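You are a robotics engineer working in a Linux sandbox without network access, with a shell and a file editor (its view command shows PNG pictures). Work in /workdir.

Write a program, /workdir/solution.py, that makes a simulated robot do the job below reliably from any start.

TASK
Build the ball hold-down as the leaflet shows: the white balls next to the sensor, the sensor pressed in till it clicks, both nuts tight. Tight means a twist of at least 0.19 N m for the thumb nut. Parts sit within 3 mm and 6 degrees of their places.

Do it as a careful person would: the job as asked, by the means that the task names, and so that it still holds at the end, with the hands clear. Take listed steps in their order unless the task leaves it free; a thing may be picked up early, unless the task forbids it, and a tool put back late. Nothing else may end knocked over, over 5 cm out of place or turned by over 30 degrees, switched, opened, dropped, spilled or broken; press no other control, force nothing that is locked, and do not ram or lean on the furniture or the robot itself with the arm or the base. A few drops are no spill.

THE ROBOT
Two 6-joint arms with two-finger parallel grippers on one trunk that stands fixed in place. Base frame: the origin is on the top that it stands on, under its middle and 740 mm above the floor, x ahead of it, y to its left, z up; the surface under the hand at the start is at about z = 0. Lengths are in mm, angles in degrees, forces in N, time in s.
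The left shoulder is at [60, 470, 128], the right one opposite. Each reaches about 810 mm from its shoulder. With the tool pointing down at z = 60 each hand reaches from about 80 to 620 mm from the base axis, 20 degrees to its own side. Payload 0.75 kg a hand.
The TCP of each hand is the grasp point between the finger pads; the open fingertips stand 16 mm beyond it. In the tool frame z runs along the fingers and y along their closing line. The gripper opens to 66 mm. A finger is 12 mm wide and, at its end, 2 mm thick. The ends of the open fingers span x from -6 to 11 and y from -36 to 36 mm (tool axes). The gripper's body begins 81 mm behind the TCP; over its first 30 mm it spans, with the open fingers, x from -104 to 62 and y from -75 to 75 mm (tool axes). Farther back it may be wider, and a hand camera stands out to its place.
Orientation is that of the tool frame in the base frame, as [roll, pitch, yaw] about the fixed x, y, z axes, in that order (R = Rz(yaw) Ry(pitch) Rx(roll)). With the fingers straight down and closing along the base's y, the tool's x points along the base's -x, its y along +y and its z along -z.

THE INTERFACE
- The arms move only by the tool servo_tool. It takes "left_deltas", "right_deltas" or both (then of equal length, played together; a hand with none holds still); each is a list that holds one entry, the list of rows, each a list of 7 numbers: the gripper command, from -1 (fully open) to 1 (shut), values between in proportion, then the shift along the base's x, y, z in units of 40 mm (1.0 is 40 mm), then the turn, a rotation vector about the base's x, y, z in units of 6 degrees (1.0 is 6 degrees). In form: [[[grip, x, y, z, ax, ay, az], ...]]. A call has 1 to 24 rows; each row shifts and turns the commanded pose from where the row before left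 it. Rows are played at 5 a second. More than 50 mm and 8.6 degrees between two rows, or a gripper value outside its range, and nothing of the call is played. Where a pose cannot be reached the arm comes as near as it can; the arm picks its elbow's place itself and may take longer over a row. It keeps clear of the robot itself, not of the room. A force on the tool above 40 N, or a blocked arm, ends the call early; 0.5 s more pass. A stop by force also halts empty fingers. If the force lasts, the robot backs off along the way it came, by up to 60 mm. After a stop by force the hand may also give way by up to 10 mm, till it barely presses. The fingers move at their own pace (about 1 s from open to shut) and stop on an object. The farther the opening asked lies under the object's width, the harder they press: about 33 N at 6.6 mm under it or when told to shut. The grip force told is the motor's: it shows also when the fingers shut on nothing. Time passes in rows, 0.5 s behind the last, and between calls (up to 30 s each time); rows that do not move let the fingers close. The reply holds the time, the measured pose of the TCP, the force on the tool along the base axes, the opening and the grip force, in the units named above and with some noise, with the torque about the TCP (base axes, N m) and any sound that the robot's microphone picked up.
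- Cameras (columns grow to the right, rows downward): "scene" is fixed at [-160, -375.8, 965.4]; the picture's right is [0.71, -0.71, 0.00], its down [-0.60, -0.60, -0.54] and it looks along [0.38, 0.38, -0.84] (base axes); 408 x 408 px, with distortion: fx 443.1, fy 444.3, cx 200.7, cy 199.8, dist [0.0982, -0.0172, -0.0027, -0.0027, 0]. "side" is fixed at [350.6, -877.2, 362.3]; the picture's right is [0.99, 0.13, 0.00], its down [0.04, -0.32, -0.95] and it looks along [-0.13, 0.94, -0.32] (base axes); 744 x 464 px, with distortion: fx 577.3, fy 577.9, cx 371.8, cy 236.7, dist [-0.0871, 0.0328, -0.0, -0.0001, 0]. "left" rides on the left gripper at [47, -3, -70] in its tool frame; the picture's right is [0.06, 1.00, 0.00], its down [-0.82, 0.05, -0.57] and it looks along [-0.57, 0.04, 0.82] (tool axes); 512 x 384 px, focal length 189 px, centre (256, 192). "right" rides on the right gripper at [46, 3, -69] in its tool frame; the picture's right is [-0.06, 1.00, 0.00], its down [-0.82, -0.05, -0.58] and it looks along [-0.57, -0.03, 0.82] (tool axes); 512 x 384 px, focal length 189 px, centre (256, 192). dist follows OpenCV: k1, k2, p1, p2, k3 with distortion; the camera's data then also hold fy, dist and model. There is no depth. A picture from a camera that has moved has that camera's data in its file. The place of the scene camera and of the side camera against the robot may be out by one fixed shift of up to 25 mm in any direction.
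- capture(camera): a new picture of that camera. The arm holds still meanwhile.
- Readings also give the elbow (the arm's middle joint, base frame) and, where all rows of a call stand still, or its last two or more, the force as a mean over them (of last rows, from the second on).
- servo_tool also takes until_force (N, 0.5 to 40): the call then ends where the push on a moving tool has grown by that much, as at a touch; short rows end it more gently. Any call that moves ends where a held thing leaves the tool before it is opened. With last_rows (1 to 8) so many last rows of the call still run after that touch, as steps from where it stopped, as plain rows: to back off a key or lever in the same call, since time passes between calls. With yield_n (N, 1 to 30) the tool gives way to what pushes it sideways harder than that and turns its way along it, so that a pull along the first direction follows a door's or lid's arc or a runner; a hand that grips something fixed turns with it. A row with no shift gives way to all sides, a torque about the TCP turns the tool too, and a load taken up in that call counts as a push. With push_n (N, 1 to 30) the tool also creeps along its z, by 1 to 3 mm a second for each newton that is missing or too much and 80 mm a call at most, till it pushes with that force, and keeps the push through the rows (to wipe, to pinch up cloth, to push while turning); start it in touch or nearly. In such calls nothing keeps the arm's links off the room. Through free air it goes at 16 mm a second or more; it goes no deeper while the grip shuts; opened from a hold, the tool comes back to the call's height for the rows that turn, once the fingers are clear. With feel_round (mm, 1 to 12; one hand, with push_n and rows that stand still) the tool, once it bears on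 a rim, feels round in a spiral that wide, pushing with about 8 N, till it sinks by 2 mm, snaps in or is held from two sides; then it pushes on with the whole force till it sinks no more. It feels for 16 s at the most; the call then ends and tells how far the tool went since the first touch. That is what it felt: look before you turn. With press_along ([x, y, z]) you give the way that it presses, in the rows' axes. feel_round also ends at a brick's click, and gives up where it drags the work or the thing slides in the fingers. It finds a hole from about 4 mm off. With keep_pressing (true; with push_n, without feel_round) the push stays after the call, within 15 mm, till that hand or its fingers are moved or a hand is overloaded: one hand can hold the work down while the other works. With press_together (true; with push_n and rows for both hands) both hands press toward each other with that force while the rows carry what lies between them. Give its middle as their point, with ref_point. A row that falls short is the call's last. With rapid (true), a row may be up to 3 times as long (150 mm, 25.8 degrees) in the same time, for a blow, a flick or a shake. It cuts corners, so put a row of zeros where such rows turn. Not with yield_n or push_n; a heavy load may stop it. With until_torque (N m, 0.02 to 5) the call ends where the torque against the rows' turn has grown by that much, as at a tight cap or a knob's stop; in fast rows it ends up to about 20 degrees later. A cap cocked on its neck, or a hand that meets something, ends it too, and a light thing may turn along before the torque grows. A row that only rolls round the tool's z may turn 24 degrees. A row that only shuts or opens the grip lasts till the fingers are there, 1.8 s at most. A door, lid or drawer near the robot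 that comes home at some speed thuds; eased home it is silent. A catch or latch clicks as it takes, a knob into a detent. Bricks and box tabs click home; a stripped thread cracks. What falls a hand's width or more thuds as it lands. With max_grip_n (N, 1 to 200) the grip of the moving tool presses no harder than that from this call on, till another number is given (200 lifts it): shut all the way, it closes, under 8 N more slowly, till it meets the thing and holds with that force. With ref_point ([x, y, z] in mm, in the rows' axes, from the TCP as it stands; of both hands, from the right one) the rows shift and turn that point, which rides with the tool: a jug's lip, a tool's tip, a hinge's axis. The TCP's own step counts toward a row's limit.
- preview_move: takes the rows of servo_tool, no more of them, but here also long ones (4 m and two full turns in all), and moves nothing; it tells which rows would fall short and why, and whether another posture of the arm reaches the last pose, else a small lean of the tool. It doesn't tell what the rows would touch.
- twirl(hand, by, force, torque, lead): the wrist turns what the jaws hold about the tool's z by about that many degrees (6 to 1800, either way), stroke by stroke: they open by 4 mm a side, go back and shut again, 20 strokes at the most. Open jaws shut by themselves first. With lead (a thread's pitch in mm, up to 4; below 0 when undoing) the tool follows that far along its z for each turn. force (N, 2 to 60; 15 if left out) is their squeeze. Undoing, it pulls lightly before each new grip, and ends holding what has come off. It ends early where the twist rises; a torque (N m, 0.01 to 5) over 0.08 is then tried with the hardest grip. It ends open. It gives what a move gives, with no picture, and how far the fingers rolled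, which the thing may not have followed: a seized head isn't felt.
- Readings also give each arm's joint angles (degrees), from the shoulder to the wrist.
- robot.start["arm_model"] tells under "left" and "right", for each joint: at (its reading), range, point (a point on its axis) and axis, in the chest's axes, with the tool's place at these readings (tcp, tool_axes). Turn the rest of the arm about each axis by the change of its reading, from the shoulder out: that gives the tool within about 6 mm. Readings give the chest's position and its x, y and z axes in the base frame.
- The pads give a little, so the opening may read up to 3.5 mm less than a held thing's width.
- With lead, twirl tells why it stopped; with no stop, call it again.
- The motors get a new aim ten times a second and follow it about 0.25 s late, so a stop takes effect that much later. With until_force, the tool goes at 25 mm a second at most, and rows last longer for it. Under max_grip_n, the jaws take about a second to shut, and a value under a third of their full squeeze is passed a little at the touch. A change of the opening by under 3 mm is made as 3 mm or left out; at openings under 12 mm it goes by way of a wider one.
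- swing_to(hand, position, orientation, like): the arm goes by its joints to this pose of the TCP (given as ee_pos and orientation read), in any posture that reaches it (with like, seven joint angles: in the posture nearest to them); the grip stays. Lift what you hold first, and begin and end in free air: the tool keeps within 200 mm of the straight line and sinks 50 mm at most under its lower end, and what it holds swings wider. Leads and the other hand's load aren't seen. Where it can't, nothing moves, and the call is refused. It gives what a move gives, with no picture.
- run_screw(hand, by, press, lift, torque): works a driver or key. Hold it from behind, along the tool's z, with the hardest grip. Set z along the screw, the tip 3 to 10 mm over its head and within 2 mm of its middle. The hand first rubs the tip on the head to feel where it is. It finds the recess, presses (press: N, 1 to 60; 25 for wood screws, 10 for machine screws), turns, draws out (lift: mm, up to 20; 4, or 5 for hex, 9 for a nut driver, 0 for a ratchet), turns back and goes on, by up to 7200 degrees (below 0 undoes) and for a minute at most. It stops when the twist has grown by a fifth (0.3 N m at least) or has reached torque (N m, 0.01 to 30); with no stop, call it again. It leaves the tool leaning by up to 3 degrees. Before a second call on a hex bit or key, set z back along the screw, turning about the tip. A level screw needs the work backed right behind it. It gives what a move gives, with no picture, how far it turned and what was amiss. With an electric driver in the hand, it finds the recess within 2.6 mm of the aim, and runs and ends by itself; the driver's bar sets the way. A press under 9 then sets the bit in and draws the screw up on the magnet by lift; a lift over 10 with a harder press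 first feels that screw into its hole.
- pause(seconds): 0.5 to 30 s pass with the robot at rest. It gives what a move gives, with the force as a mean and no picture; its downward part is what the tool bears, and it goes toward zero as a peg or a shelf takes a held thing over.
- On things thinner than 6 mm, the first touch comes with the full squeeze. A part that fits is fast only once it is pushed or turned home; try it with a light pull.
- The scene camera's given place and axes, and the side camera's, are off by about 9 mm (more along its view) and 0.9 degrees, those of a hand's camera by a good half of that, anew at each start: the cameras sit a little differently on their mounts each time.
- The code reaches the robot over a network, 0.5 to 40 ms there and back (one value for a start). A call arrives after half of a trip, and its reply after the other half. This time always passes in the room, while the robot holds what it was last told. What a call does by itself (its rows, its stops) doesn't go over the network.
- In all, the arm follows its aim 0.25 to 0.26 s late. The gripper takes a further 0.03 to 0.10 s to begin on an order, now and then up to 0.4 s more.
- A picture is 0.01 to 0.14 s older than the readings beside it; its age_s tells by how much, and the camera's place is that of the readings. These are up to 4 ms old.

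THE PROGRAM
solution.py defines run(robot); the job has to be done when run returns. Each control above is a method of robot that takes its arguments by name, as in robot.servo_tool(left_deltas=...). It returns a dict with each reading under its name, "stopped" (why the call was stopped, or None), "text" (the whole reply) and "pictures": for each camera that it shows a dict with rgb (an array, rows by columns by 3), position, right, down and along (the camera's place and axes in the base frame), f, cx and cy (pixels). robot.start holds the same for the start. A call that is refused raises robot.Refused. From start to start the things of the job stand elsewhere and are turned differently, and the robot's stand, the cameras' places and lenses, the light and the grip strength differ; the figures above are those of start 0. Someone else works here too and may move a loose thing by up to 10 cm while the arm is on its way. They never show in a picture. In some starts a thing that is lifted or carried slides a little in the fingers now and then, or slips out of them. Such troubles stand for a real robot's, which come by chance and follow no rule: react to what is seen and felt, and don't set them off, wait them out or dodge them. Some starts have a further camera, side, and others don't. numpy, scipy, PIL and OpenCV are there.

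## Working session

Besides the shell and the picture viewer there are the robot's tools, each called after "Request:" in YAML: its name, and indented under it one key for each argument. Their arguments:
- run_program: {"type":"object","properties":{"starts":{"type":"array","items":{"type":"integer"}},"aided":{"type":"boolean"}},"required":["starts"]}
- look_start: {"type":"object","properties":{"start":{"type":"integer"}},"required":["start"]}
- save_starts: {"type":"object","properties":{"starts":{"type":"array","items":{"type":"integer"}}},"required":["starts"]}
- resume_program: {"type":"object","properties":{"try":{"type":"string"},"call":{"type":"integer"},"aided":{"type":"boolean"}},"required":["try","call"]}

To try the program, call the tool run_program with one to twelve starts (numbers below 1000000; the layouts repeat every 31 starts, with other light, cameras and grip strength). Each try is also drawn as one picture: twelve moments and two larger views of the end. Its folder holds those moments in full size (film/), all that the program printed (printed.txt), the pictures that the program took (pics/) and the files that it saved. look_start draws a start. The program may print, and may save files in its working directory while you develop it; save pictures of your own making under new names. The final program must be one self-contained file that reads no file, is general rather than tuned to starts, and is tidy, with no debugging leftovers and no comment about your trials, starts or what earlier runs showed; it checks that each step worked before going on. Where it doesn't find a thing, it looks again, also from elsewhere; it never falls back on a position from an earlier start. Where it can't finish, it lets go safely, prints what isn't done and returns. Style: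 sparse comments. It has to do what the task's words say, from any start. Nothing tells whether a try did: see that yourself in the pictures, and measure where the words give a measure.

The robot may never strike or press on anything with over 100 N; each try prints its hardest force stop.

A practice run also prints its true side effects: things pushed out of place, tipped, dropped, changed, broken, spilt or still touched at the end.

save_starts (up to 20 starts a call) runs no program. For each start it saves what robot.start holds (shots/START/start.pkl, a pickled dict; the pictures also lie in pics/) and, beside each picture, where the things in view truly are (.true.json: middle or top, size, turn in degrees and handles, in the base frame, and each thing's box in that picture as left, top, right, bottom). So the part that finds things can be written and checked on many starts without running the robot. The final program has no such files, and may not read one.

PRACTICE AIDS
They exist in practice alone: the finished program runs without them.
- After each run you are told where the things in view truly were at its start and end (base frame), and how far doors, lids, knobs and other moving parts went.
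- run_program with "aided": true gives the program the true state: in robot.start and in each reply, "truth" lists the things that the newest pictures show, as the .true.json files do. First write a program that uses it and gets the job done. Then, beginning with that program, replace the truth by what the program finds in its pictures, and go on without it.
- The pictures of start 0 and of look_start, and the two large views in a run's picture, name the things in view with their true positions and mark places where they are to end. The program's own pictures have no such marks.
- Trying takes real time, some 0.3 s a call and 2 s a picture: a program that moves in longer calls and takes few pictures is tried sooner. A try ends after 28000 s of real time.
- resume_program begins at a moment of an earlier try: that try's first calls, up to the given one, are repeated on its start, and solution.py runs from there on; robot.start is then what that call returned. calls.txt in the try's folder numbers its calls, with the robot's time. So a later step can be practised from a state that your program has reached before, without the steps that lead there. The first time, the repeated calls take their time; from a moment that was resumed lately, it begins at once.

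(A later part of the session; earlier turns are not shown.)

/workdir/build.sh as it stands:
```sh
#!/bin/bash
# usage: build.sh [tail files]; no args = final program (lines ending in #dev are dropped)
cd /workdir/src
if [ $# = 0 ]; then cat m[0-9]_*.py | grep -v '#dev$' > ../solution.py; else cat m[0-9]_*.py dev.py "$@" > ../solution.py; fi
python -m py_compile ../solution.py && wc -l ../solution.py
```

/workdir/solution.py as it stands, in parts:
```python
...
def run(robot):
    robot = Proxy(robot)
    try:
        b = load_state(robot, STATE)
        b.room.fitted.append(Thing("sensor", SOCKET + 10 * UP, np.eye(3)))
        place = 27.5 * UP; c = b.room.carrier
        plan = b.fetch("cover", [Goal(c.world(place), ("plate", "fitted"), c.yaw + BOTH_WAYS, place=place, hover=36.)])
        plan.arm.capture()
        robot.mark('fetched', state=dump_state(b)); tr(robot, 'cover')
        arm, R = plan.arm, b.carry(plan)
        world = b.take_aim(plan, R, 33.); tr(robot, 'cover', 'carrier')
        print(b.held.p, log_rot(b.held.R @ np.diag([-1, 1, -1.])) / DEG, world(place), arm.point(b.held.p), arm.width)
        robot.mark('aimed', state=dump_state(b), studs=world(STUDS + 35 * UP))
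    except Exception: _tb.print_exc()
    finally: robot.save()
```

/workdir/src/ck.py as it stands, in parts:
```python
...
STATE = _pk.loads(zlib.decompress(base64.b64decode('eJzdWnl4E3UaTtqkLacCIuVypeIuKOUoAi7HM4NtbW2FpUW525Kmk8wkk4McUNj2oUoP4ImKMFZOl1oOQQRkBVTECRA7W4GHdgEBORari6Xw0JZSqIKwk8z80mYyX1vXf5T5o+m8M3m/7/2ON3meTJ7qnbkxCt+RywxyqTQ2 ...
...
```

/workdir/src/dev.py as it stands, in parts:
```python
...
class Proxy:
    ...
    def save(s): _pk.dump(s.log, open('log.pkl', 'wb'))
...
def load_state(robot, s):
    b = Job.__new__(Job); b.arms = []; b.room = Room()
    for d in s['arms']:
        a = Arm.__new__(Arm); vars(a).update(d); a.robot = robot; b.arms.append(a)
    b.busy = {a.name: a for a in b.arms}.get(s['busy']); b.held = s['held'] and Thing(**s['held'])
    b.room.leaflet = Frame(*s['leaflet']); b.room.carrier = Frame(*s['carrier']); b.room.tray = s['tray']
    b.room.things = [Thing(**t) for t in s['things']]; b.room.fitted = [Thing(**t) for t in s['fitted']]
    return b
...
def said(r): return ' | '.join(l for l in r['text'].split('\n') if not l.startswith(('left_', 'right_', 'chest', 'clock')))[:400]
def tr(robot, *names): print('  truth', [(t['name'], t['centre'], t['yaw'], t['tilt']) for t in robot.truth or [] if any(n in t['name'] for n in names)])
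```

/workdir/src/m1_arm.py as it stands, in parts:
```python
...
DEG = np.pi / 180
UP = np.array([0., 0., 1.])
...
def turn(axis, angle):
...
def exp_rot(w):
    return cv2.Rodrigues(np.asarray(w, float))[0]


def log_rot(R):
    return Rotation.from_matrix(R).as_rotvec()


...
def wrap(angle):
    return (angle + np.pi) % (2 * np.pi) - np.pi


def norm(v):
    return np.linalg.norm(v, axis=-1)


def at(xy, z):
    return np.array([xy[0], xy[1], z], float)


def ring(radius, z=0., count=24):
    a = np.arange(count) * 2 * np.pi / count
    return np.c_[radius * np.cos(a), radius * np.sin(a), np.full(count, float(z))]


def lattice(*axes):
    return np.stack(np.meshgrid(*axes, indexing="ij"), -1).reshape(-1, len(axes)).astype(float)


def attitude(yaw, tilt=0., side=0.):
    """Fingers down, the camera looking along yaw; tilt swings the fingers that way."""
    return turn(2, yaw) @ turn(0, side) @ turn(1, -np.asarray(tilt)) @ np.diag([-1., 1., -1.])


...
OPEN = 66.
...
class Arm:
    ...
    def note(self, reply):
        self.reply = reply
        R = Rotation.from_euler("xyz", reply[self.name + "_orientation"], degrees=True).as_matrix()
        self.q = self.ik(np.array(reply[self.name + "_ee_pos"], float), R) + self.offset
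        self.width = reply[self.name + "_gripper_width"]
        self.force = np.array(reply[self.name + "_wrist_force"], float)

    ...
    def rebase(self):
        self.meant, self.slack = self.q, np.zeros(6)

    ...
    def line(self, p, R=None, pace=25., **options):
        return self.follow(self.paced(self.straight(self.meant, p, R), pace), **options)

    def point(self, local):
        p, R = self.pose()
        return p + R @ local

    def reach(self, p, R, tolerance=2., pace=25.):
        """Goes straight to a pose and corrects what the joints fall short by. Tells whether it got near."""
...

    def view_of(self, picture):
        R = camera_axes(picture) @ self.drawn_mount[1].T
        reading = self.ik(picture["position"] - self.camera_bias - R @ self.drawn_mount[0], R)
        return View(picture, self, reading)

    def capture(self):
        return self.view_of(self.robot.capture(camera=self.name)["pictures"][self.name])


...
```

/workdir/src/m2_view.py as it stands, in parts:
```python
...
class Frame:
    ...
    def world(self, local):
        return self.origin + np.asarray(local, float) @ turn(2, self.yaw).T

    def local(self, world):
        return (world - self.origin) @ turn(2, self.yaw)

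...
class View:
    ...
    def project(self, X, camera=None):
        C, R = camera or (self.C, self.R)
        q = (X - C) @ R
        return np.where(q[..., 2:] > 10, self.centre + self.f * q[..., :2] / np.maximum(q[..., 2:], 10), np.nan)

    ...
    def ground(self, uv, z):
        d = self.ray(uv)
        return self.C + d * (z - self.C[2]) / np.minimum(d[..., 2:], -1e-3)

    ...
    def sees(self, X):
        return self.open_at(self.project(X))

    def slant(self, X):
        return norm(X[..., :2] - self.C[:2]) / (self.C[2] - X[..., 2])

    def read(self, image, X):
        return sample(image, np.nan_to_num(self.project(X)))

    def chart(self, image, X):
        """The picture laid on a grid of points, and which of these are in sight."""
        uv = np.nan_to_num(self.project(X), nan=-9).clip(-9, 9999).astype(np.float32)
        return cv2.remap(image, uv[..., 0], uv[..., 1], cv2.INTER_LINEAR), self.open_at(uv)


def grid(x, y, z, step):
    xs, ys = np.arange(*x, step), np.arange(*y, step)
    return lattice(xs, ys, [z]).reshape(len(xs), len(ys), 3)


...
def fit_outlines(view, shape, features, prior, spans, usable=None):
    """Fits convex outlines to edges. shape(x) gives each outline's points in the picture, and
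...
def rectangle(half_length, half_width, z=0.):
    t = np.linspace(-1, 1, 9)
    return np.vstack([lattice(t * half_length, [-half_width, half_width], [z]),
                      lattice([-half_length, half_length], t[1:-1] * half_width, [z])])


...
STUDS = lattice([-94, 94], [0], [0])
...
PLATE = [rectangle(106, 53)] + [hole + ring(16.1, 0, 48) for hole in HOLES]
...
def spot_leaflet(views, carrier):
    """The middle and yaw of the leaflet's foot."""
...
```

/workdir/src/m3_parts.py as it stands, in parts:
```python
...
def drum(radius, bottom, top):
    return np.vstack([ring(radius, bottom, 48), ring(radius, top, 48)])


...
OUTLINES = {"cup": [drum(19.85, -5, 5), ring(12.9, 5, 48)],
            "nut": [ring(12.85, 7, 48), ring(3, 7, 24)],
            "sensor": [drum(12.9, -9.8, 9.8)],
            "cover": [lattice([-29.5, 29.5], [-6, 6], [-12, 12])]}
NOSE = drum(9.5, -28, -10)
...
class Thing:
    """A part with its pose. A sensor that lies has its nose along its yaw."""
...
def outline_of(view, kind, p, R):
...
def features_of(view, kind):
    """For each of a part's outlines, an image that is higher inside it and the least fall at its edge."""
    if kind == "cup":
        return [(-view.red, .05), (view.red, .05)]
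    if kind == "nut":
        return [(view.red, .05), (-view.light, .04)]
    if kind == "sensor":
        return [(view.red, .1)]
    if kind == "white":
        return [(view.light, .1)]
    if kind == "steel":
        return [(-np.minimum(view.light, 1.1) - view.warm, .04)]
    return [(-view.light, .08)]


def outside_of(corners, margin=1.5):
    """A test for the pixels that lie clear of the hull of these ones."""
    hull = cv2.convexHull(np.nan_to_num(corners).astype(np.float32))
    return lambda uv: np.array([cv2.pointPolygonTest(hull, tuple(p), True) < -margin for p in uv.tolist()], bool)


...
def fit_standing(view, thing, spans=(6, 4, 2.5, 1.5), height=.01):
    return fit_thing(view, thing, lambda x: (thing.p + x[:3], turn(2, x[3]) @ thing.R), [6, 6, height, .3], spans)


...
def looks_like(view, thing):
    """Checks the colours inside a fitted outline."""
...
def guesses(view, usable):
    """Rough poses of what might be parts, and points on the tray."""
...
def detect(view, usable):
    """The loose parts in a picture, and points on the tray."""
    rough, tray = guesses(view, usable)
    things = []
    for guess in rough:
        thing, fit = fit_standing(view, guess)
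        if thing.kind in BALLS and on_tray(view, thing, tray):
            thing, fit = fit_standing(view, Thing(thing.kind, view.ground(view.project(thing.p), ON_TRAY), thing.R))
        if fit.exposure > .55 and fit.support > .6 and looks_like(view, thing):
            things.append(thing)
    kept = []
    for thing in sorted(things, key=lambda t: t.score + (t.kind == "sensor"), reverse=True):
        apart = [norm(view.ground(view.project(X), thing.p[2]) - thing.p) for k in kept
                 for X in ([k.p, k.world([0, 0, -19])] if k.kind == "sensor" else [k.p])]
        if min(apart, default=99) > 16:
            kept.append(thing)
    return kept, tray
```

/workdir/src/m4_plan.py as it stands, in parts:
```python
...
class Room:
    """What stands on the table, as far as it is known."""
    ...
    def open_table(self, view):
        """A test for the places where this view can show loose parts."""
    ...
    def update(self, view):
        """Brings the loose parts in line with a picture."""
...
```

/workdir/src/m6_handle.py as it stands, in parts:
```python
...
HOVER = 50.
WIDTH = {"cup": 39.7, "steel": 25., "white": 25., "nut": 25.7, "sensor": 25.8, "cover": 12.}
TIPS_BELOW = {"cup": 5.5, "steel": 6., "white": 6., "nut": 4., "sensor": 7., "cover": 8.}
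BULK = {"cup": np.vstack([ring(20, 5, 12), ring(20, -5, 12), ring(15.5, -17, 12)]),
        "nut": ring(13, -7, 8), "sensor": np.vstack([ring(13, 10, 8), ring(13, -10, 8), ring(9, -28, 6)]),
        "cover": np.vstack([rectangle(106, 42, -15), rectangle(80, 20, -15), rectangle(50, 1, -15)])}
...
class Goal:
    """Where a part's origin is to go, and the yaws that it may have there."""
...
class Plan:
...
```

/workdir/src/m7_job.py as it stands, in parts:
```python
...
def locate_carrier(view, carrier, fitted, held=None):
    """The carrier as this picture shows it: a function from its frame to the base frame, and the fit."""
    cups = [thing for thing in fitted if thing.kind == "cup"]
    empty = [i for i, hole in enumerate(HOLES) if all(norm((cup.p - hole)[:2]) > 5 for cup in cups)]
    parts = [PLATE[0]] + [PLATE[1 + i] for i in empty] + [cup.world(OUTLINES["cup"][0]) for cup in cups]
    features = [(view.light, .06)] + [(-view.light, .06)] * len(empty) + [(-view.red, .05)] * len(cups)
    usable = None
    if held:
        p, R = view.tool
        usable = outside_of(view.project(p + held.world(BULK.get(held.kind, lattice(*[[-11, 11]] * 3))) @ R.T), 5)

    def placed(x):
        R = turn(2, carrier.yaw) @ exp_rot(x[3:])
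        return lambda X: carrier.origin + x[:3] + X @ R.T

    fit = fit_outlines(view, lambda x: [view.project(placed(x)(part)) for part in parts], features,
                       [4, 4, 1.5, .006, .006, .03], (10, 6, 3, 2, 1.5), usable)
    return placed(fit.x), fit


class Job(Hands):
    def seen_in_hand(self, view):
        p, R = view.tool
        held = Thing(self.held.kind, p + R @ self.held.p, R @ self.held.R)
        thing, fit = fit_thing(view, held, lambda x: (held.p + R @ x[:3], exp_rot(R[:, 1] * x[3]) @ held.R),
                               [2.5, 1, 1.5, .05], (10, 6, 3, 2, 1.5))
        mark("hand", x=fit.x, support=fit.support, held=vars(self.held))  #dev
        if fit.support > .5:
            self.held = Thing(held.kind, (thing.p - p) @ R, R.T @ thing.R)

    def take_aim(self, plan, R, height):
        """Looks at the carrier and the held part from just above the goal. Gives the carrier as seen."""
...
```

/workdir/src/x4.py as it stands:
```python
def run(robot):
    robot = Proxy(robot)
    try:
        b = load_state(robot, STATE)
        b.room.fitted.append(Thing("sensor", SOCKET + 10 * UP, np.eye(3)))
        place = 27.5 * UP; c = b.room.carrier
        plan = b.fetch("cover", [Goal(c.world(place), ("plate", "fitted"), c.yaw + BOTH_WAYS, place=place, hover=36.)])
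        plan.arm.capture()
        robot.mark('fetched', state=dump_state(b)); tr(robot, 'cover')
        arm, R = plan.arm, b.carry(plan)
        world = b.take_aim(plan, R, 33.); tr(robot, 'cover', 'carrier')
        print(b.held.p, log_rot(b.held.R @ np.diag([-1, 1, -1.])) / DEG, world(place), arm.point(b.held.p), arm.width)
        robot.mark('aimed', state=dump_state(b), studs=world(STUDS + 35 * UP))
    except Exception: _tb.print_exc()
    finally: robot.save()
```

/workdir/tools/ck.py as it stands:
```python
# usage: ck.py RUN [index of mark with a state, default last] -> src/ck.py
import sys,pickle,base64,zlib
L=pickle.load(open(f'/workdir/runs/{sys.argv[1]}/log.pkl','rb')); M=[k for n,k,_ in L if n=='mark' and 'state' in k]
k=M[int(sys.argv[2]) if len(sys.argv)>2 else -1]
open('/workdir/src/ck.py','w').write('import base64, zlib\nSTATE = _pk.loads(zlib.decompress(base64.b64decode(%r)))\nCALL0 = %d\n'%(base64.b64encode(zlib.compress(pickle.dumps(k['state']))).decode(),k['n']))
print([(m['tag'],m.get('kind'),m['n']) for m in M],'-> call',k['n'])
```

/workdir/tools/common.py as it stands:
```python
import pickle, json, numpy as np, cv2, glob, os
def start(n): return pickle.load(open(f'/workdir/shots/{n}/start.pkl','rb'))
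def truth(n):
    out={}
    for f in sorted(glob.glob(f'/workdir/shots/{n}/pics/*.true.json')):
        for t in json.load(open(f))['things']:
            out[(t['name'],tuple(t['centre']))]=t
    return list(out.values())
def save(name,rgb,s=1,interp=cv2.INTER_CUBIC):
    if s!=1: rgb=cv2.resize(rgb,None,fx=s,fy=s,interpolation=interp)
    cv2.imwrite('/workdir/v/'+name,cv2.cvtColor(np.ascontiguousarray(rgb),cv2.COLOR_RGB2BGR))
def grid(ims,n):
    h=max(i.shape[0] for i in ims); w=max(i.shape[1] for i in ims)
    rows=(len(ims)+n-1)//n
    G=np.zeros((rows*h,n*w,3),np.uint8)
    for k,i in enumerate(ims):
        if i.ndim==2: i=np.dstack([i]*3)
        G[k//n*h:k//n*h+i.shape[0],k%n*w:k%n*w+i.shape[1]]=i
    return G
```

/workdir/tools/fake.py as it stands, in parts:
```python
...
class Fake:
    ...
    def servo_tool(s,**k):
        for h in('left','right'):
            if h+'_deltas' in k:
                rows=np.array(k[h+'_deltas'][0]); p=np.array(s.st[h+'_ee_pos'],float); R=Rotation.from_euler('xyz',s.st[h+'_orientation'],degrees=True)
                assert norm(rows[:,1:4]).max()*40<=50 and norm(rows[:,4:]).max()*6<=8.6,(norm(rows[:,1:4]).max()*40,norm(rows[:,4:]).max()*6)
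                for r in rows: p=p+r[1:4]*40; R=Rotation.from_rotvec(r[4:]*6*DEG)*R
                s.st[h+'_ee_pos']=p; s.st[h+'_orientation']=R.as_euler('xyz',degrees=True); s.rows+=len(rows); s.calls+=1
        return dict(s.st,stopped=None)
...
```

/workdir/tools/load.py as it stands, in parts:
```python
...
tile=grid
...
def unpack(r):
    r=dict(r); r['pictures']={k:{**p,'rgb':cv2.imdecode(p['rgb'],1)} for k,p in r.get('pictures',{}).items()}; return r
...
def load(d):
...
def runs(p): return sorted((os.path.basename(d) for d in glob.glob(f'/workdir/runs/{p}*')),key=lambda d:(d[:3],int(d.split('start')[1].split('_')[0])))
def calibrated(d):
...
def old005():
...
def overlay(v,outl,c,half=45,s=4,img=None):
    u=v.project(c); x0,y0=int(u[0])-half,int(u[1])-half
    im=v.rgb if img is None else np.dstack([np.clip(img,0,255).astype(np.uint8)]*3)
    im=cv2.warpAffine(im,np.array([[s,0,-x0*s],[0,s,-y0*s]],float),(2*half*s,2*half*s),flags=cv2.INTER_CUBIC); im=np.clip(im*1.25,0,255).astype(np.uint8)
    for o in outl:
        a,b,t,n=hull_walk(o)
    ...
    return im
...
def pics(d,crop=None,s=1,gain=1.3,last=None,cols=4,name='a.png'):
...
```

View /workdir/v/a.png

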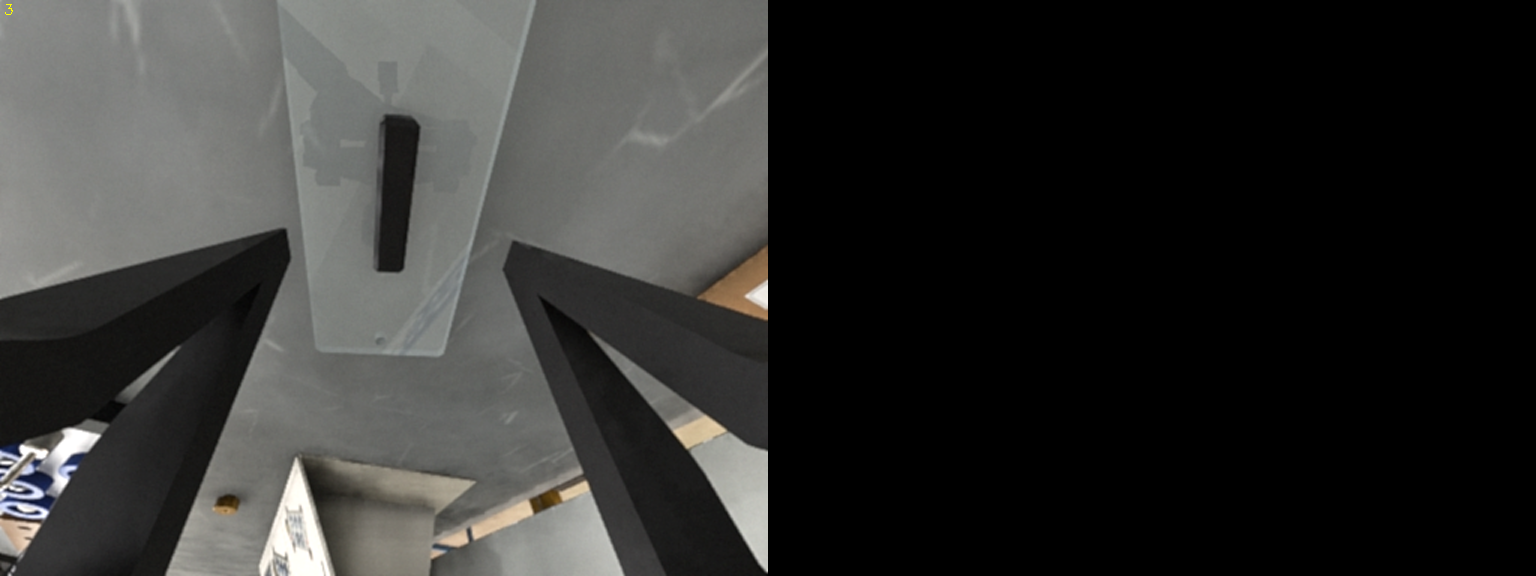

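```bash
cd /workdir/tools && cat >> load.py <<'E'
exec(open('/workdir/src/dev.py').read()); np.set_printoptions(suppress=True,linewidth=220,precision=2)
def state_of(d,i=-1): return [k['state'] for n,k,_ in pickle.load(open(f'/workdir/runs/{d}/log.pkl','rb')) if n=='mark' and 'state' in k][i]
def resumed(d,s=None,n0=None):
    """bench in state s (default: the first in the run); views of the run by call number; marks"""
    L=pickle.load(open(f'/workdir/runs/{d}/log.pkl','rb')); b=load_state(None,s or state_of(d,0)); b.V={}; b.marks=[]; b.replies={}; n=n0 or 0
    for nm,k,rep in L:
        if nm=='mark': b.marks.append(k); continue
        if nm=='start': continue
        n+=1; b.replies[n]=(nm,k,rep)
        if nm=='capture':
            for a in b.arms:
                if a.name==k['camera']: b.V[n]=a.view_of(unpack(rep)['pictures'][a.name]); b.V[n].truth=rep.get('truth')
        elif 'clock' in rep:
            for a in b.arms: a.note(rep)
    return b
E
cat > a.py <<'E'
from load import *
b=resumed('016_start13',state_of('015_start13')); v=b.V[3]
th=[t for t in b.room.things if t.kind=='cover']; print([(t.p,t.yaw/DEG,t.trust) for t in th])
b.room.update(v); print([(t.p,t.yaw/DEG,t.trust,t.score) for t in b.room.things if t.kind=='cover'])
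c,fit=fit_standing(v,th[0],(8,5,3,2,1.5),2.5); print(c.p,c.yaw/DEG,fit.support)
save('a.png',overlay(v,outline_of(v,'cover',c.p,c.R),c.p,70,5))
E
python a.py
```

```text
[(array([388.67, 418.36,  15.  ]), np.float64(115.70568592074432), 1)]
[]
[389.84 419.95   8.  ] 115.62254491223197 0.8686868686868687
```

View /workdir/v/a.png

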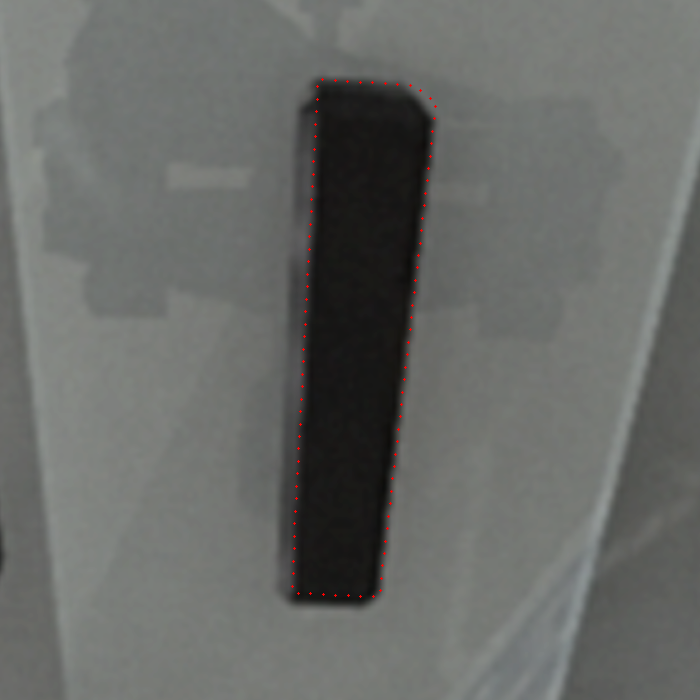

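```bash
cd /workdir/tools && cat > a.py <<'E'
from load import *
b=resumed('016_start13',state_of('015_start13')); r=old005()
def box(a,b_,z0,z1): return np.vstack([rectangle(a,b_,z0),rectangle(a,b_,z1)])
def cbox(a,w,z0,z1,c): return np.vstack([lattice([-a,a],[-w+c,w-c],[z0,z1-c]),lattice([-a+c,a-c],[-w,w],[z0,z1-c]),lattice([-a+c,a-c],[-w+c,w-c],[z1])])
ims=[]
for v,p,yaw in [(b.V[3],[392,418,0],115)]+[(r.V[n],[373,412,0],[t['yaw'] for t in truth(0) if 'cover' in t['name']][0]) for n in (35,38,42,46)]:
    p=np.array(p,float)
    pose=lambda x:(p+x[:3],turn(2,yaw*DEG+x[3]))
    W=lambda x,X:v.project(pose(x)[0]+X@pose(x)[1].T)
    fit=fit_outlines(v,lambda x:[W(x,box(106,42,0,3))],[(v.light,.03)],[6,6,3,.1],(10,6,4,2,1.5)); x=fit.x
    f2=fit_outlines(v,lambda y:[W(x,cbox(30+y[0],6+y[1],3,27+y[2],1.5))],[(-v.light,.06)],[1,1,1],(4,2,1.5))
    print(pose(x)[0],yaw+x[3]/DEG,fit.support,fit.exposure,f2.x,f2.support)
    ims.append(overlay(v,[W(x,box(106,42,0,3)),W(x,cbox(30,6,3,27,1.5))]+[W(x,s+ring(4,3)) for s in STUDS],pose(x)[0],125,2))
save('a.png',tile(ims,3))
E
python a.py
```

```text
[388.5  419.67   0.18] 115.52438876535875 0.9911111111111112 0.4807692307692308 [-0.39  0.86 -2.49] 0.95
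[372.82 415.21   2.39] -34.81279826772725 0.9683257918552036 1.0 [-0.51  0.79 -1.66] 0.75
[373.1  415.32   2.36] -34.74993030560452 0.9895287958115183 0.6452702702702703 [-0.72  0.92 -1.86] 0.9
[373.61 415.58   2.43] -34.757105168128135 0.9725085910652921 0.917981072555205 [-0.47  0.28 -0.45] 0.9876543209876543
[373.69 417.15   1.6 ] -34.76214275132622 0.8789473684210526 0.5757575757575758 [-0.21 -0.04 -1.25] 0.8028169014084507
```

View /workdir/v/a.png

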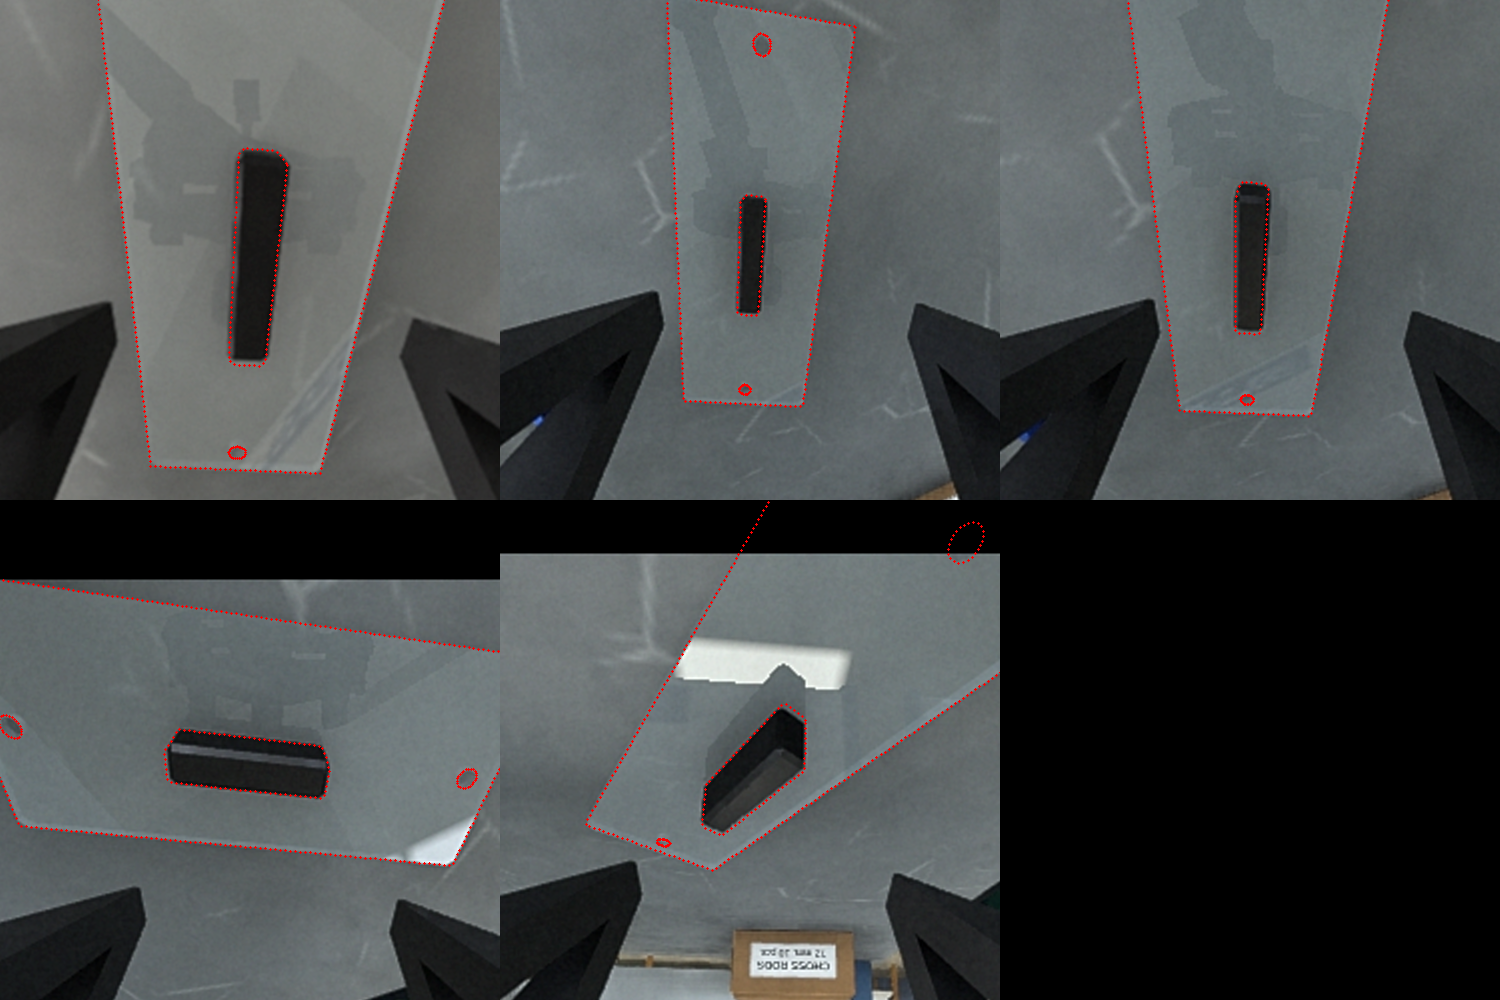

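```bash
cd /workdir && python - <<'E'
p='src/m3_parts.py'; s=open(p).read()
s=s.replace('''            "cover": [lattice([-29.5, 29.5], [-6, 6], [-12, 12])]}''','''            "cover": [np.vstack([lattice([-30, 30], [-5, 5], [-12, 10]), lattice([-28, 28], [-7, 7], [-12, 10]),
                                 lattice([-28, 28], [-5, 5], [12])]),
                      np.vstack([rectangle(106, 42, -15), rectangle(106, 42, -12)])]}''')
s=s.replace("    return [(-view.light, .08)]","    return [(-view.light, .08), (view.light, .03)]")
s=s.replace("if fit.exposure > .55 and fit.support > .6","if fit.seen[0] > .55 * fit.total[0] and fit.support > .6")
open(p,'w').write(s)
p='src/m6_handle.py'; s=open(p).read()
s=s.replace('"cover": 12.}','"cover": 14.}')
open(p,'w').write(s)
E
cd tools; cat > a.py <<'E'
from load import *
b=resumed('016_start13',state_of('015_start13')); v=b.V[3]
g,_=guesses(v,b.room.open_table(v))
for t in g:
    if t.kind=='cover':
        c,fit=fit_standing(v,t); print(t.p,t.yaw/DEG,c.p,fit.support,fit.matched,fit.seen,looks_like(v,c))
X=grid((300,480),(330,510),13,2.); l,_=v.chart(v.light,X); print(np.percentile(l,[1,3,5,50]))
for d in runs('008'):
    r=calibrated(d); T=[t for t in r.truth if 'cover' in t['name']]
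    if not T: continue
    T=T[0]; room=Room(); room.carrier=r.found; room.leaflet=spot_leaflet(r.views[2:],r.found); out=[]
    for v in r.views[2:]:
        p=at(T['centre'],15); 
        vis=v.sees(p+ring(32)).all() and v.slant(p)<1.1 and room.open_table(v)(p)
        f=[t for t in detect(v,room.open_table(v))[0] if t.kind=='cover']
        if vis or f: out.append(('' if vis else '~')+(','.join('%.0f/%.1f/%.2f'%(norm(t.p-p),wrap(2*(t.yaw-T['yaw']*DEG))/2/DEG,t.score) for t in f) or 'MISS'))
    print(d,' '.join(out))
E
python a.py
```

```text
[390.33 418.42  15.  ] 115.46334648132326 [388.62 419.42  15.  ] 0.9357798165137615 [ 84. 222.] [102 225] True
[0.   0.   0.   0.93]
008_start0 ~2/0.1/0.97 3/0.2/0.95
008_start2 8/-0.8/0.96 ~8/-0.5/0.85
008_start5 4/-0.2/0.75
008_start6 1/0.3/0.85 ~2/-0.1/0.71
008_start12 6/0.9/0.83
008_start14 ~4/-0.5/0.81 3/-0.0/0.90 2/-0.1/0.97
008_start20 ~4/0.0/0.79 6/0.1/0.96 5/-0.0/0.93
008_start21 ~2/0.3/0.88 3/0.0/0.94
008_start24 7/-0.4/0.95
008_start25 3/0.5/0.94 3/0.4/0.95
008_start26 5/0.1/0.98
008_start27 3/0.4/0.96
```

```bash
cd /workdir && sed -i 's/^CALL0 = .*/CALL0 = 265/' src/ck.py && ./build.sh ck.py x4.py
```

```text
1390 ../solution.py
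```

Request:
resume_program:
  try: "015_start13"
  call: 265
  aided: true

```text
start 13: the program ran to its end; ended at 418 s after 12 calls; force stops 0; side effects: hd cover is still touched; picture: runs/017_start13/film.png
truly, at the start (base frame, mm): ball carrier middle [260.0, 45.0, 31.0], turned -90.0 degrees; ball cup middle [124.0, 37.0, 11.0], turned -167.0 degrees; ball cup middle [261.0, 264.0, 11.0], turned -23.0 degrees; ball cup middle [369.0, 176.0, 11.0], turned 147.0 degrees; ball cup middle [69.0, 152.0, 11.0], turned -33.0 degrees; ball cup middle [145.0, 241.0, 11.0], turned 18.0 degrees; ball cup middle [258.0, 348.0, 11.0], turned -23.0 degrees; steel ball middle [209.0, -196.0, 25.0], turned -135.0 degrees; steel ball middle [99.0, -104.0, 13.0], turned -56.0 degrees; steel ball middle [205.0, -265.0, 25.0], turned 16.0 degrees; steel ball middle [50.0, -175.0, 13.0], turned -48.0 degrees; nylon ball middle [152.0, -65.0, 13.0], turned 74.0 degrees; nylon ball middle [117.0, -216.0, 13.0], turned -40.0 degrees; ball cover middle [392.0, 418.0, 14.0], turned -65.0 degrees; thumb nut middle [401.0, 17.0, 7.0], turned -162.0 degrees; thumb nut middle [320.0, -259.0, 7.0], turned 88.0 degrees
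truly, at the end (base frame, mm): ball carrier middle [260.0, 45.0, 31.0], turned -90.0 degrees; ball cup middle [233.0, 65.0, 25.0], turned -122.0 degrees; ball cup middle [287.0, 119.0, 25.0], turned -15.0 degrees; ball cup middle [233.0, 118.0, 25.0], turned 102.0 degrees; ball cup middle [287.0, 65.0, 25.0], turned -41.0 degrees; ball cup middle [233.0, 11.0, 25.0], turned 8.0 degrees; ball cup middle [287.0, 11.0, 25.0], turned 29.0 degrees; steel ball middle [233.0, 65.0, 23.0], turned -114.0 degrees; steel ball middle [287.0, 65.0, 23.0], turned -58.0 degrees; steel ball middle [233.0, 118.0, 23.0], turned 19.0 degrees; steel ball middle [287.0, 119.0, 23.0], turned -61.0 degrees; nylon ball middle [287.0, 11.0, 23.0], turned 74.0 degrees; nylon ball middle [233.0, 11.0, 23.0], turned -19.0 degrees; ball cover middle [259.0, 67.0, 81.0], turned -90.0 degrees; thumb nut middle [401.0, 17.0, 7.0], turned -162.0 degrees; thumb nut middle [320.0, -259.0, 7.0], turned 88.0 degrees
  truth [('ball cover', [394.0, 417.0, 65.0], -65.0, 1)]
  poor plate fit 0.0 [0. 0. 0. 0. 0. 0.]
  truth [('ball carrier', [260.0, 45.0, 31.0], -90.0, 0), ('ball cover', [259.0, 67.0, 81.0], -90.0, 0)]
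[ 2.5 -0.   7.1] [   0.8   -0.2 -179.9] [257.8  66.5  53.5] [257.1  67.8  84. ] 13.4
```

```bash
cd /workdir/tools && python -c "
from load import *
pics('017_start13',None,1.5,cols=2,last=2,gain=1.1)"
```

```text
(no output)
```

View /workdir/v/a.png

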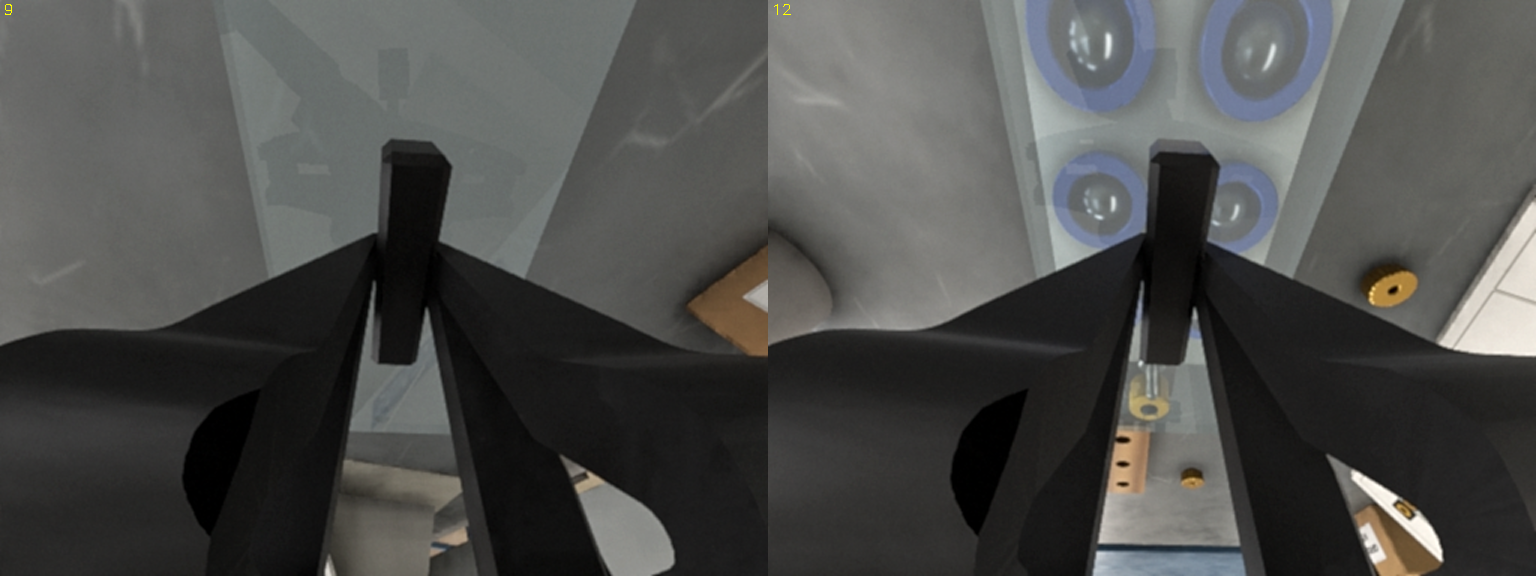

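```bash
cd /workdir && python - <<'E'
p='src/m7_job.py'; s=open(p).read()
s=s.replace('''    usable = None
    if held:
        p, R = view.tool
        usable = outside_of(view.project(p + held.world(BULK.get(held.kind, lattice(*[[-11, 11]] * 3))) @ R.T), 5)
''','''    usable = None
    if held:
        p, R = view.tool
        solid = OUTLINES["cover"][0] if held.kind == "cover" else BULK.get(held.kind, lattice(*[[-11, 11]] * 3))
        usable = outside_of(view.project(p + held.world(solid) @ R.T), 5)
''')
s=s.replace('''lambda x: (held.p + R @ x[:3], exp_rot(R[:, 1] * x[3]) @ held.R),
                               [2.5, 1, 1.5, .05], (10, 6, 3, 2, 1.5))''','''lambda x: (held.p + R @ x[:3], exp_rot(R @ x[3:]) @ held.R),
                               [2.5, 1, 1.5, .004, .05, .01], (10, 6, 3, 2, 1.5))''')
open(p,'w').write(s)
E
cd tools; cat > a.py <<'E'
from load import *
b=resumed('017_start13',n0=265); ims=[]
print(b.held.p,log_rot(b.held.R@np.diag([1,-1,-1.]))/DEG)
for n in (274,277):
    v=b.V[n]; b.seen_in_hand(v); print(b.held.p,log_rot(b.held.R@np.diag([1,-1,-1.]))/DEG)
    p,R=v.tool; O=outline_of(v,'cover',p+R@b.held.p,R@b.held.R)
    if n==277:
        w,fit=locate_carrier(v,b.room.carrier,b.room.fitted,b.held); print(fit.x,fit.support,fit.matched,fit.seen,np.sqrt(np.diag(fit.spread))); O+=[v.project(w(PLATE[0]))]+[v.project(w(s+drum(3,12,35))) for s in STUDS]
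    ims.append(overlay(v,O,v.ground([256,150],30),150,2))
save('a.png',tile(ims,2))
E
python a.py; python ck.py 017_start13
```

```text
[2.89 0.   7.59] [-0.15 -0.4   0.11]
[2.39 0.12 7.11] [-0.01 -0.49 -0.02]
[2.47 0.14 7.11] [ 0.02 -0.48 -0.03]
[-0.34 -0.41 -1.14  0.01 -0.    0.  ] 0.8364611260053619 [134.  19.   0.  59.   0.  28.  72.] [134  46   0  84   0  33  76] [0.03 0.03 0.06 0.   0.   0.  ]
[('fetched', None, 274), ('aimed', None, 277)] -> call 277
```

View /workdir/v/a.png

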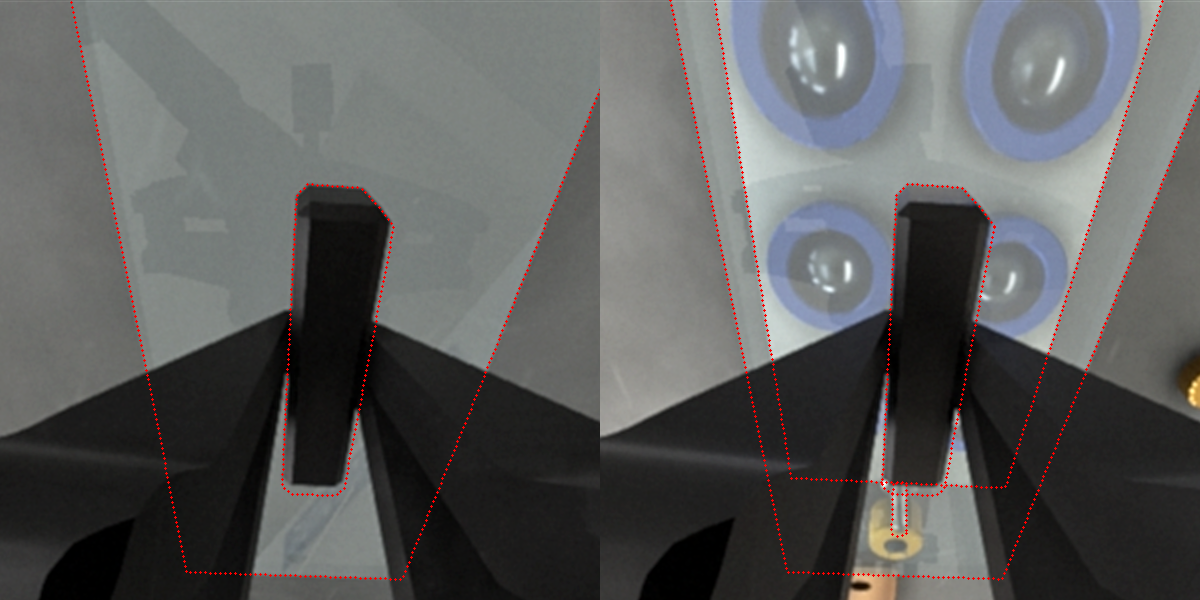

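```bash
cd /workdir/tools && cat > a.py <<'E'
from load import *
b=resumed('017_start13',n0=265); r=old005()
def box(a,b_,z0,z1): return np.vstack([rectangle(a,b_,z0),rectangle(a,b_,z1)])
def cbox(a,w,z0,z1,c): return np.vstack([lattice([-a,a],[-w+c,w-c],[z0,z1-c]),lattice([-a+c,a-c],[-w,w],[z0,z1-c]),lattice([-a+c,a-c],[-w+c,w-c],[z1])])
v=b.V[274]; p,R=v.tool; held=Thing('cover',p+R@b.held.p,R@b.held.R); v.free[:]=True
S=[(v,held.world([0,0,-15]),held.yaw/DEG)]
for v,p,yaw in S+[(b.V[268],[392,418,0],115)]+[(r.V[n],[373,412,0],[t['yaw'] for t in truth(0) if 'cover' in t['name']][0]) for n in (35,38,42,46)]:
    p=np.array(p,float)
    pose=lambda x:(p+x[:3],turn(2,yaw*DEG+x[3])@exp_rot([x[4],x[5],0]))
    W=lambda x,X:v.project(pose(x)[0]+X@pose(x)[1].T)
    fit=fit_outlines(v,lambda x:[W(x,box(106,42,0,3))],[(v.light,.03)],[6,6,3,.1,.005,.02],(10,6,4,2,1.5)); x=fit.x
    f2=fit_outlines(v,lambda y:[W(x,cbox(30+y[0],7+y[1],3,27+y[2],2+y[3]))],[(-v.light,.06)],[1,1,.3,1],(6,4,2,1.5))
    print(x,fit.support,f2.x,f2.support)
E
python a.py
```

```text
[ 0.1  -0.    0.54  0.    0.    0.01] 0.6466431095406361 [-0.44 -0.16 -2.   -0.11] 0.7931034482758621
[-3.67  1.77  0.36  0.01  0.    0.  ] 0.9911111111111112 [-0.59 -0.19 -1.01  0.19] 0.9494949494949495
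[-0.22  3.26  2.34  0.   -0.   -0.  ] 0.9683257918552036 [-0.47 -0.22 -0.2   0.23] 0.7454545454545455
[-0.18  3.55  2.42  0.   -0.   -0.  ] 0.9842105263157894 [-0.89 -0.09 -0.22  0.25] 0.9420289855072463
[ 0.43  3.71  2.43  0.   -0.   -0.  ] 0.9725085910652921 [-0.43 -0.69 -0.62 -0.4 ] 0.9876543209876543
[ 0.53  5.32  1.54 -0.   -0.   -0.01] 0.8947368421052632 [ 0.06 -1.03 -0.37  0.39] 0.7887323943661971
```

```bash
cd /workdir && python - <<'E'
p='src/m3_parts.py'; s=open(p).read()
s=s.replace('''[np.vstack([lattice([-30, 30], [-5, 5], [-12, 10]), lattice([-28, 28], [-7, 7], [-12, 10]),
                                 lattice([-28, 28], [-5, 5], [12])]),''','''[np.vstack([lattice([-29.5, 29.5], [-4.6, 4.6], [-12, 8.5]), lattice([-27.3, 27.3], [-4.6, 4.6], [10.7]),
                                 lattice([-27.3, 27.3], [-6.8, 6.8], [-12, 8.5])]),''')
open(p,'w').write(s)
p='src/m1_arm.py'; s=open(p).read()
s=s.replace('''    def view_of(self, picture):''','''    def press(self, push, rows=6, **options):
        """Pushes straight down. Tells whether a click was heard."""
        still = [[1 - 2 * self.opening / OPEN] + [0.] * 6] * rows
        self.note(self.robot.servo_tool(**{self.name + "_deltas": [still]}, push_n=push, press_along=[0, 0, -1], **options))
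        self.rebase()
        return any(word in str(self.reply.get("heard")) for word in ("snap", "click"))

    def view_of(self, picture):''')
open(p,'w').write(s)
E
cat > src/x4.py <<'E'
def run(robot):
    robot = Proxy(robot)
    try:
        b = load_state(robot, STATE); arm = b.busy; c = b.room.carrier; place = 27.5 * UP
        plan = Plan(0, arm, None, Goal(c.world(place), (), place=place)); R = arm.pose()[1]
        for dx, dy, dyaw in ((0, 0, 0), (0, 0, 0), (2.5, 0, 0), (0, 2.5, 0), (0, 0, 1.5), (0, 1.5, 1), (2, 2, 0)):
            world = b.take_aim(plan, R, 31.)
            mouth = world([dx, dy, 35]); axes = turn(2, dyaw * DEG) @ (world(np.eye(3)) - world(np.zeros(3))).T
            if axes[:, 0] @ (R @ b.held.R)[:, 0] < 0: axes = axes @ turn(2, np.pi)
            R = axes @ b.held.R.T; foot = b.held.world([0, 0, -15]); ends = b.held.world(STUDS - 15 * UP)
            err = lambda: (np.array([arm.point(e) for e in ends]) - world(35 * UP)) @ turn(2, -dyaw * DEG) @ axes - STUDS
            arm.reach(mouth + 4 * UP - R @ foot, R, 2.); e0 = err(); t = arm.reply['clock']
            arm.press(9, feel_round=3); print((dx, dy, dyaw), 'pitch %.1f' % (b.held.R[2, 0] / DEG), e0.ravel(), '->', err().ravel(), '%.0fs' % (arm.reply['clock'] - t), arm.reply['stopped'][:40]); tr(robot, 'cover')
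            arm.capture(); tr(robot, 'cover', 'carrier')
            arm.line(mouth + 8 * UP - R @ foot, R, 8.)
    except Exception: _tb.print_exc()
    finally: robot.save()
E
sed -i "s/); tr(robot, 'cover')$/)/" src/x4.py; ./build.sh ck.py x4.py
```

```text
1400 ../solution.py
```

Request:
resume_program:
  try: "017_start13"
  call: 277
  aided: true

```text
start 13: the program ran to its end; ended at 449 s after 11 calls; force stops 0; side effects: hd cover is still touched; picture: runs/018_start13/film.png
truly, at the start (base frame, mm): ball carrier middle [260.0, 45.0, 31.0], turned -90.0 degrees; ball cup middle [124.0, 37.0, 11.0], turned -167.0 degrees; ball cup middle [261.0, 264.0, 11.0], turned -23.0 degrees; ball cup middle [369.0, 176.0, 11.0], turned 147.0 degrees; ball cup middle [69.0, 152.0, 11.0], turned -33.0 degrees; ball cup middle [145.0, 241.0, 11.0], turned 18.0 degrees; ball cup middle [258.0, 348.0, 11.0], turned -23.0 degrees; steel ball middle [209.0, -196.0, 25.0], turned -135.0 degrees; steel ball middle [99.0, -104.0, 13.0], turned -56.0 degrees; steel ball middle [205.0, -265.0, 25.0], turned 16.0 degrees; steel ball middle [50.0, -175.0, 13.0], turned -48.0 degrees; nylon ball middle [152.0, -65.0, 13.0], turned 74.0 degrees; nylon ball middle [117.0, -216.0, 13.0], turned -40.0 degrees; ball cover middle [392.0, 418.0, 14.0], turned -65.0 degrees; thumb nut middle [401.0, 17.0, 7.0], turned -162.0 degrees; thumb nut middle [320.0, -259.0, 7.0], turned 88.0 degrees
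truly, at the end (base frame, mm): ball carrier middle [260.0, 45.0, 31.0], turned -90.0 degrees; ball cup middle [233.0, 65.0, 25.0], turned -122.0 degrees; ball cup middle [287.0, 119.0, 25.0], turned -15.0 degrees; ball cup middle [233.0, 118.0, 25.0], turned 102.0 degrees; ball cup middle [287.0, 65.0, 25.0], turned -41.0 degrees; ball cup middle [233.0, 11.0, 25.0], turned 8.0 degrees; ball cup middle [287.0, 11.0, 25.0], turned 29.0 degrees; steel ball middle [233.0, 65.0, 23.0], turned -114.0 degrees; steel ball middle [287.0, 65.0, 23.0], turned -58.0 degrees; steel ball middle [233.0, 118.0, 23.0], turned 19.0 degrees; steel ball middle [287.0, 119.0, 23.0], turned -61.0 degrees; nylon ball middle [287.0, 11.0, 23.0], turned 74.0 degrees; nylon ball middle [233.0, 11.0, 23.0], turned -19.0 degrees; ball cover middle [265.0, 56.0, 75.0], turned -91.0 degrees; thumb nut middle [401.0, 17.0, 7.0], turned -162.0 degrees; thumb nut middle [320.0, -259.0, 7.0], turned 88.0 degrees
(0, 0, 0) pitch 0.1 [0.4 0.9 3.6 0.4 0.1 3.6] -> [ -3.4  -0.5 -16.8  -3.5  -1.3 -20.5] 7s stopped in row 6 (left hand): it sank an
  truth [('ball carrier', [260.0, 45.0, 31.0], -90.0, 0), ('ball cover', [260.0, 64.0, 54.0], -90.0, 1)]
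Traceback (most recent call last):
  File "solution.py", line 1396, in run
    arm.press(9, feel_round=3); print((dx, dy, dyaw), 'pitch %.1f' % (b.held.R[2, 0] / DEG), e0.ravel(), '->', err().ravel(), '%.0fs' % (arm.reply['clock'] - t), arm.reply['stopped'][:40])
                                                                                                                                                                  ~~~~~~~~~~~~~~~~~~~~^^^^^
TypeError: 'NoneType' object is not subscriptable
```

```bash
cd /workdir/tools && cat > a.py <<'E'
from load import *
b=resumed('018_start13',state_of('017_start13'),277); a=b.busy
for n,(nm,k,rep) in b.replies.items():
    if 'clock' in rep and nm!='capture':
        a.note(rep); p,R=a.pose(); print(n,nm,rep['clock'],b.room.carrier.local(a.point(b.held.world([0,0,-15]))),log_rot(R@attitude(b.room.carrier.yaw+np.pi).T)/DEG,a.force,a.width,said(rep)[50:250])
for m in b.marks:
    if m['tag'] in('hand','plate'): print(m['n'],m['tag'],m['x'],m['support'])
pics('018_start13',(106,0,406,330),1.5,cols=3,gain=1.1)
E
python a.py
```

```text
278 servo_tool 419.1 [ 1.3   0.39 43.69] [  0.46  -0.24 179.94] [-0.8  2.  -1.6] 13.4 40.0, -200.0]
280 servo_tool 420.1 [-2.47 -1.38 37.63] [ -1.11  -0.19 179.82] [ 1.1 -2.6 -0.8] 13.4 40.0, -200.0]
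281 servo_tool 426.8 [ 1.39  0.32 15.32] [ -2.14   1.58 179.84] [-0.2  0.2  3.4] 13.4 40.0, -200.0] | the left tool went since the first touch: [1.3, -3.1, -20.9] | stopped in row 6 (left hand): it sank and bears again, or is held from two sides; the commanded pose is now the measured 
283 servo_tool 428.6 [-3.05 -1.82 38.01] [   0.64    0.04 -179.98] [-0.3 -0.3 -1.9] 13.4 40.0, -200.0]
284 servo_tool 429.5 [-3.38 -0.06 42.82] [   0.8     0.2  -179.97] [-1.2 -0.4 -2.4] 13.4 40.0, -200.0]
286 servo_tool 430.6 [-0.22 -0.97 35.52] [   1.1    -1.23 -179.49] [-0.3  1.2 -1.1] 13.4 40.0, -200.0]
287 servo_tool 431.5 [ 1.21 -0.39 37.69] [   1.38   -1.71 -179.97] [ 0.2  1.5 -2.4] 13.4 40.0, -200.0]
288 servo_tool 449.4 [ 9.96  5.37 35.83] [ -2.52   5.63 178.43] [-1.4  1.2  9.5] 13.4 40.0, -200.0] | the left tool went since the first touch: [3.2, -2.8, -0.2]
279 plate [-0.29 -0.34 -1.2   0.01  0.    0.  ] 0.7924528301886793
279 hand [-2.5   0.1   0.21  0.    0.01 -0.  ] 0.881578947368421
285 plate [-0.26 -0.32 -1.16  0.01 -0.    0.  ] 0.8
285 hand [ 3.08  0.01 -0.4   0.01  0.02  0.  ] 0.9487179487179487
```

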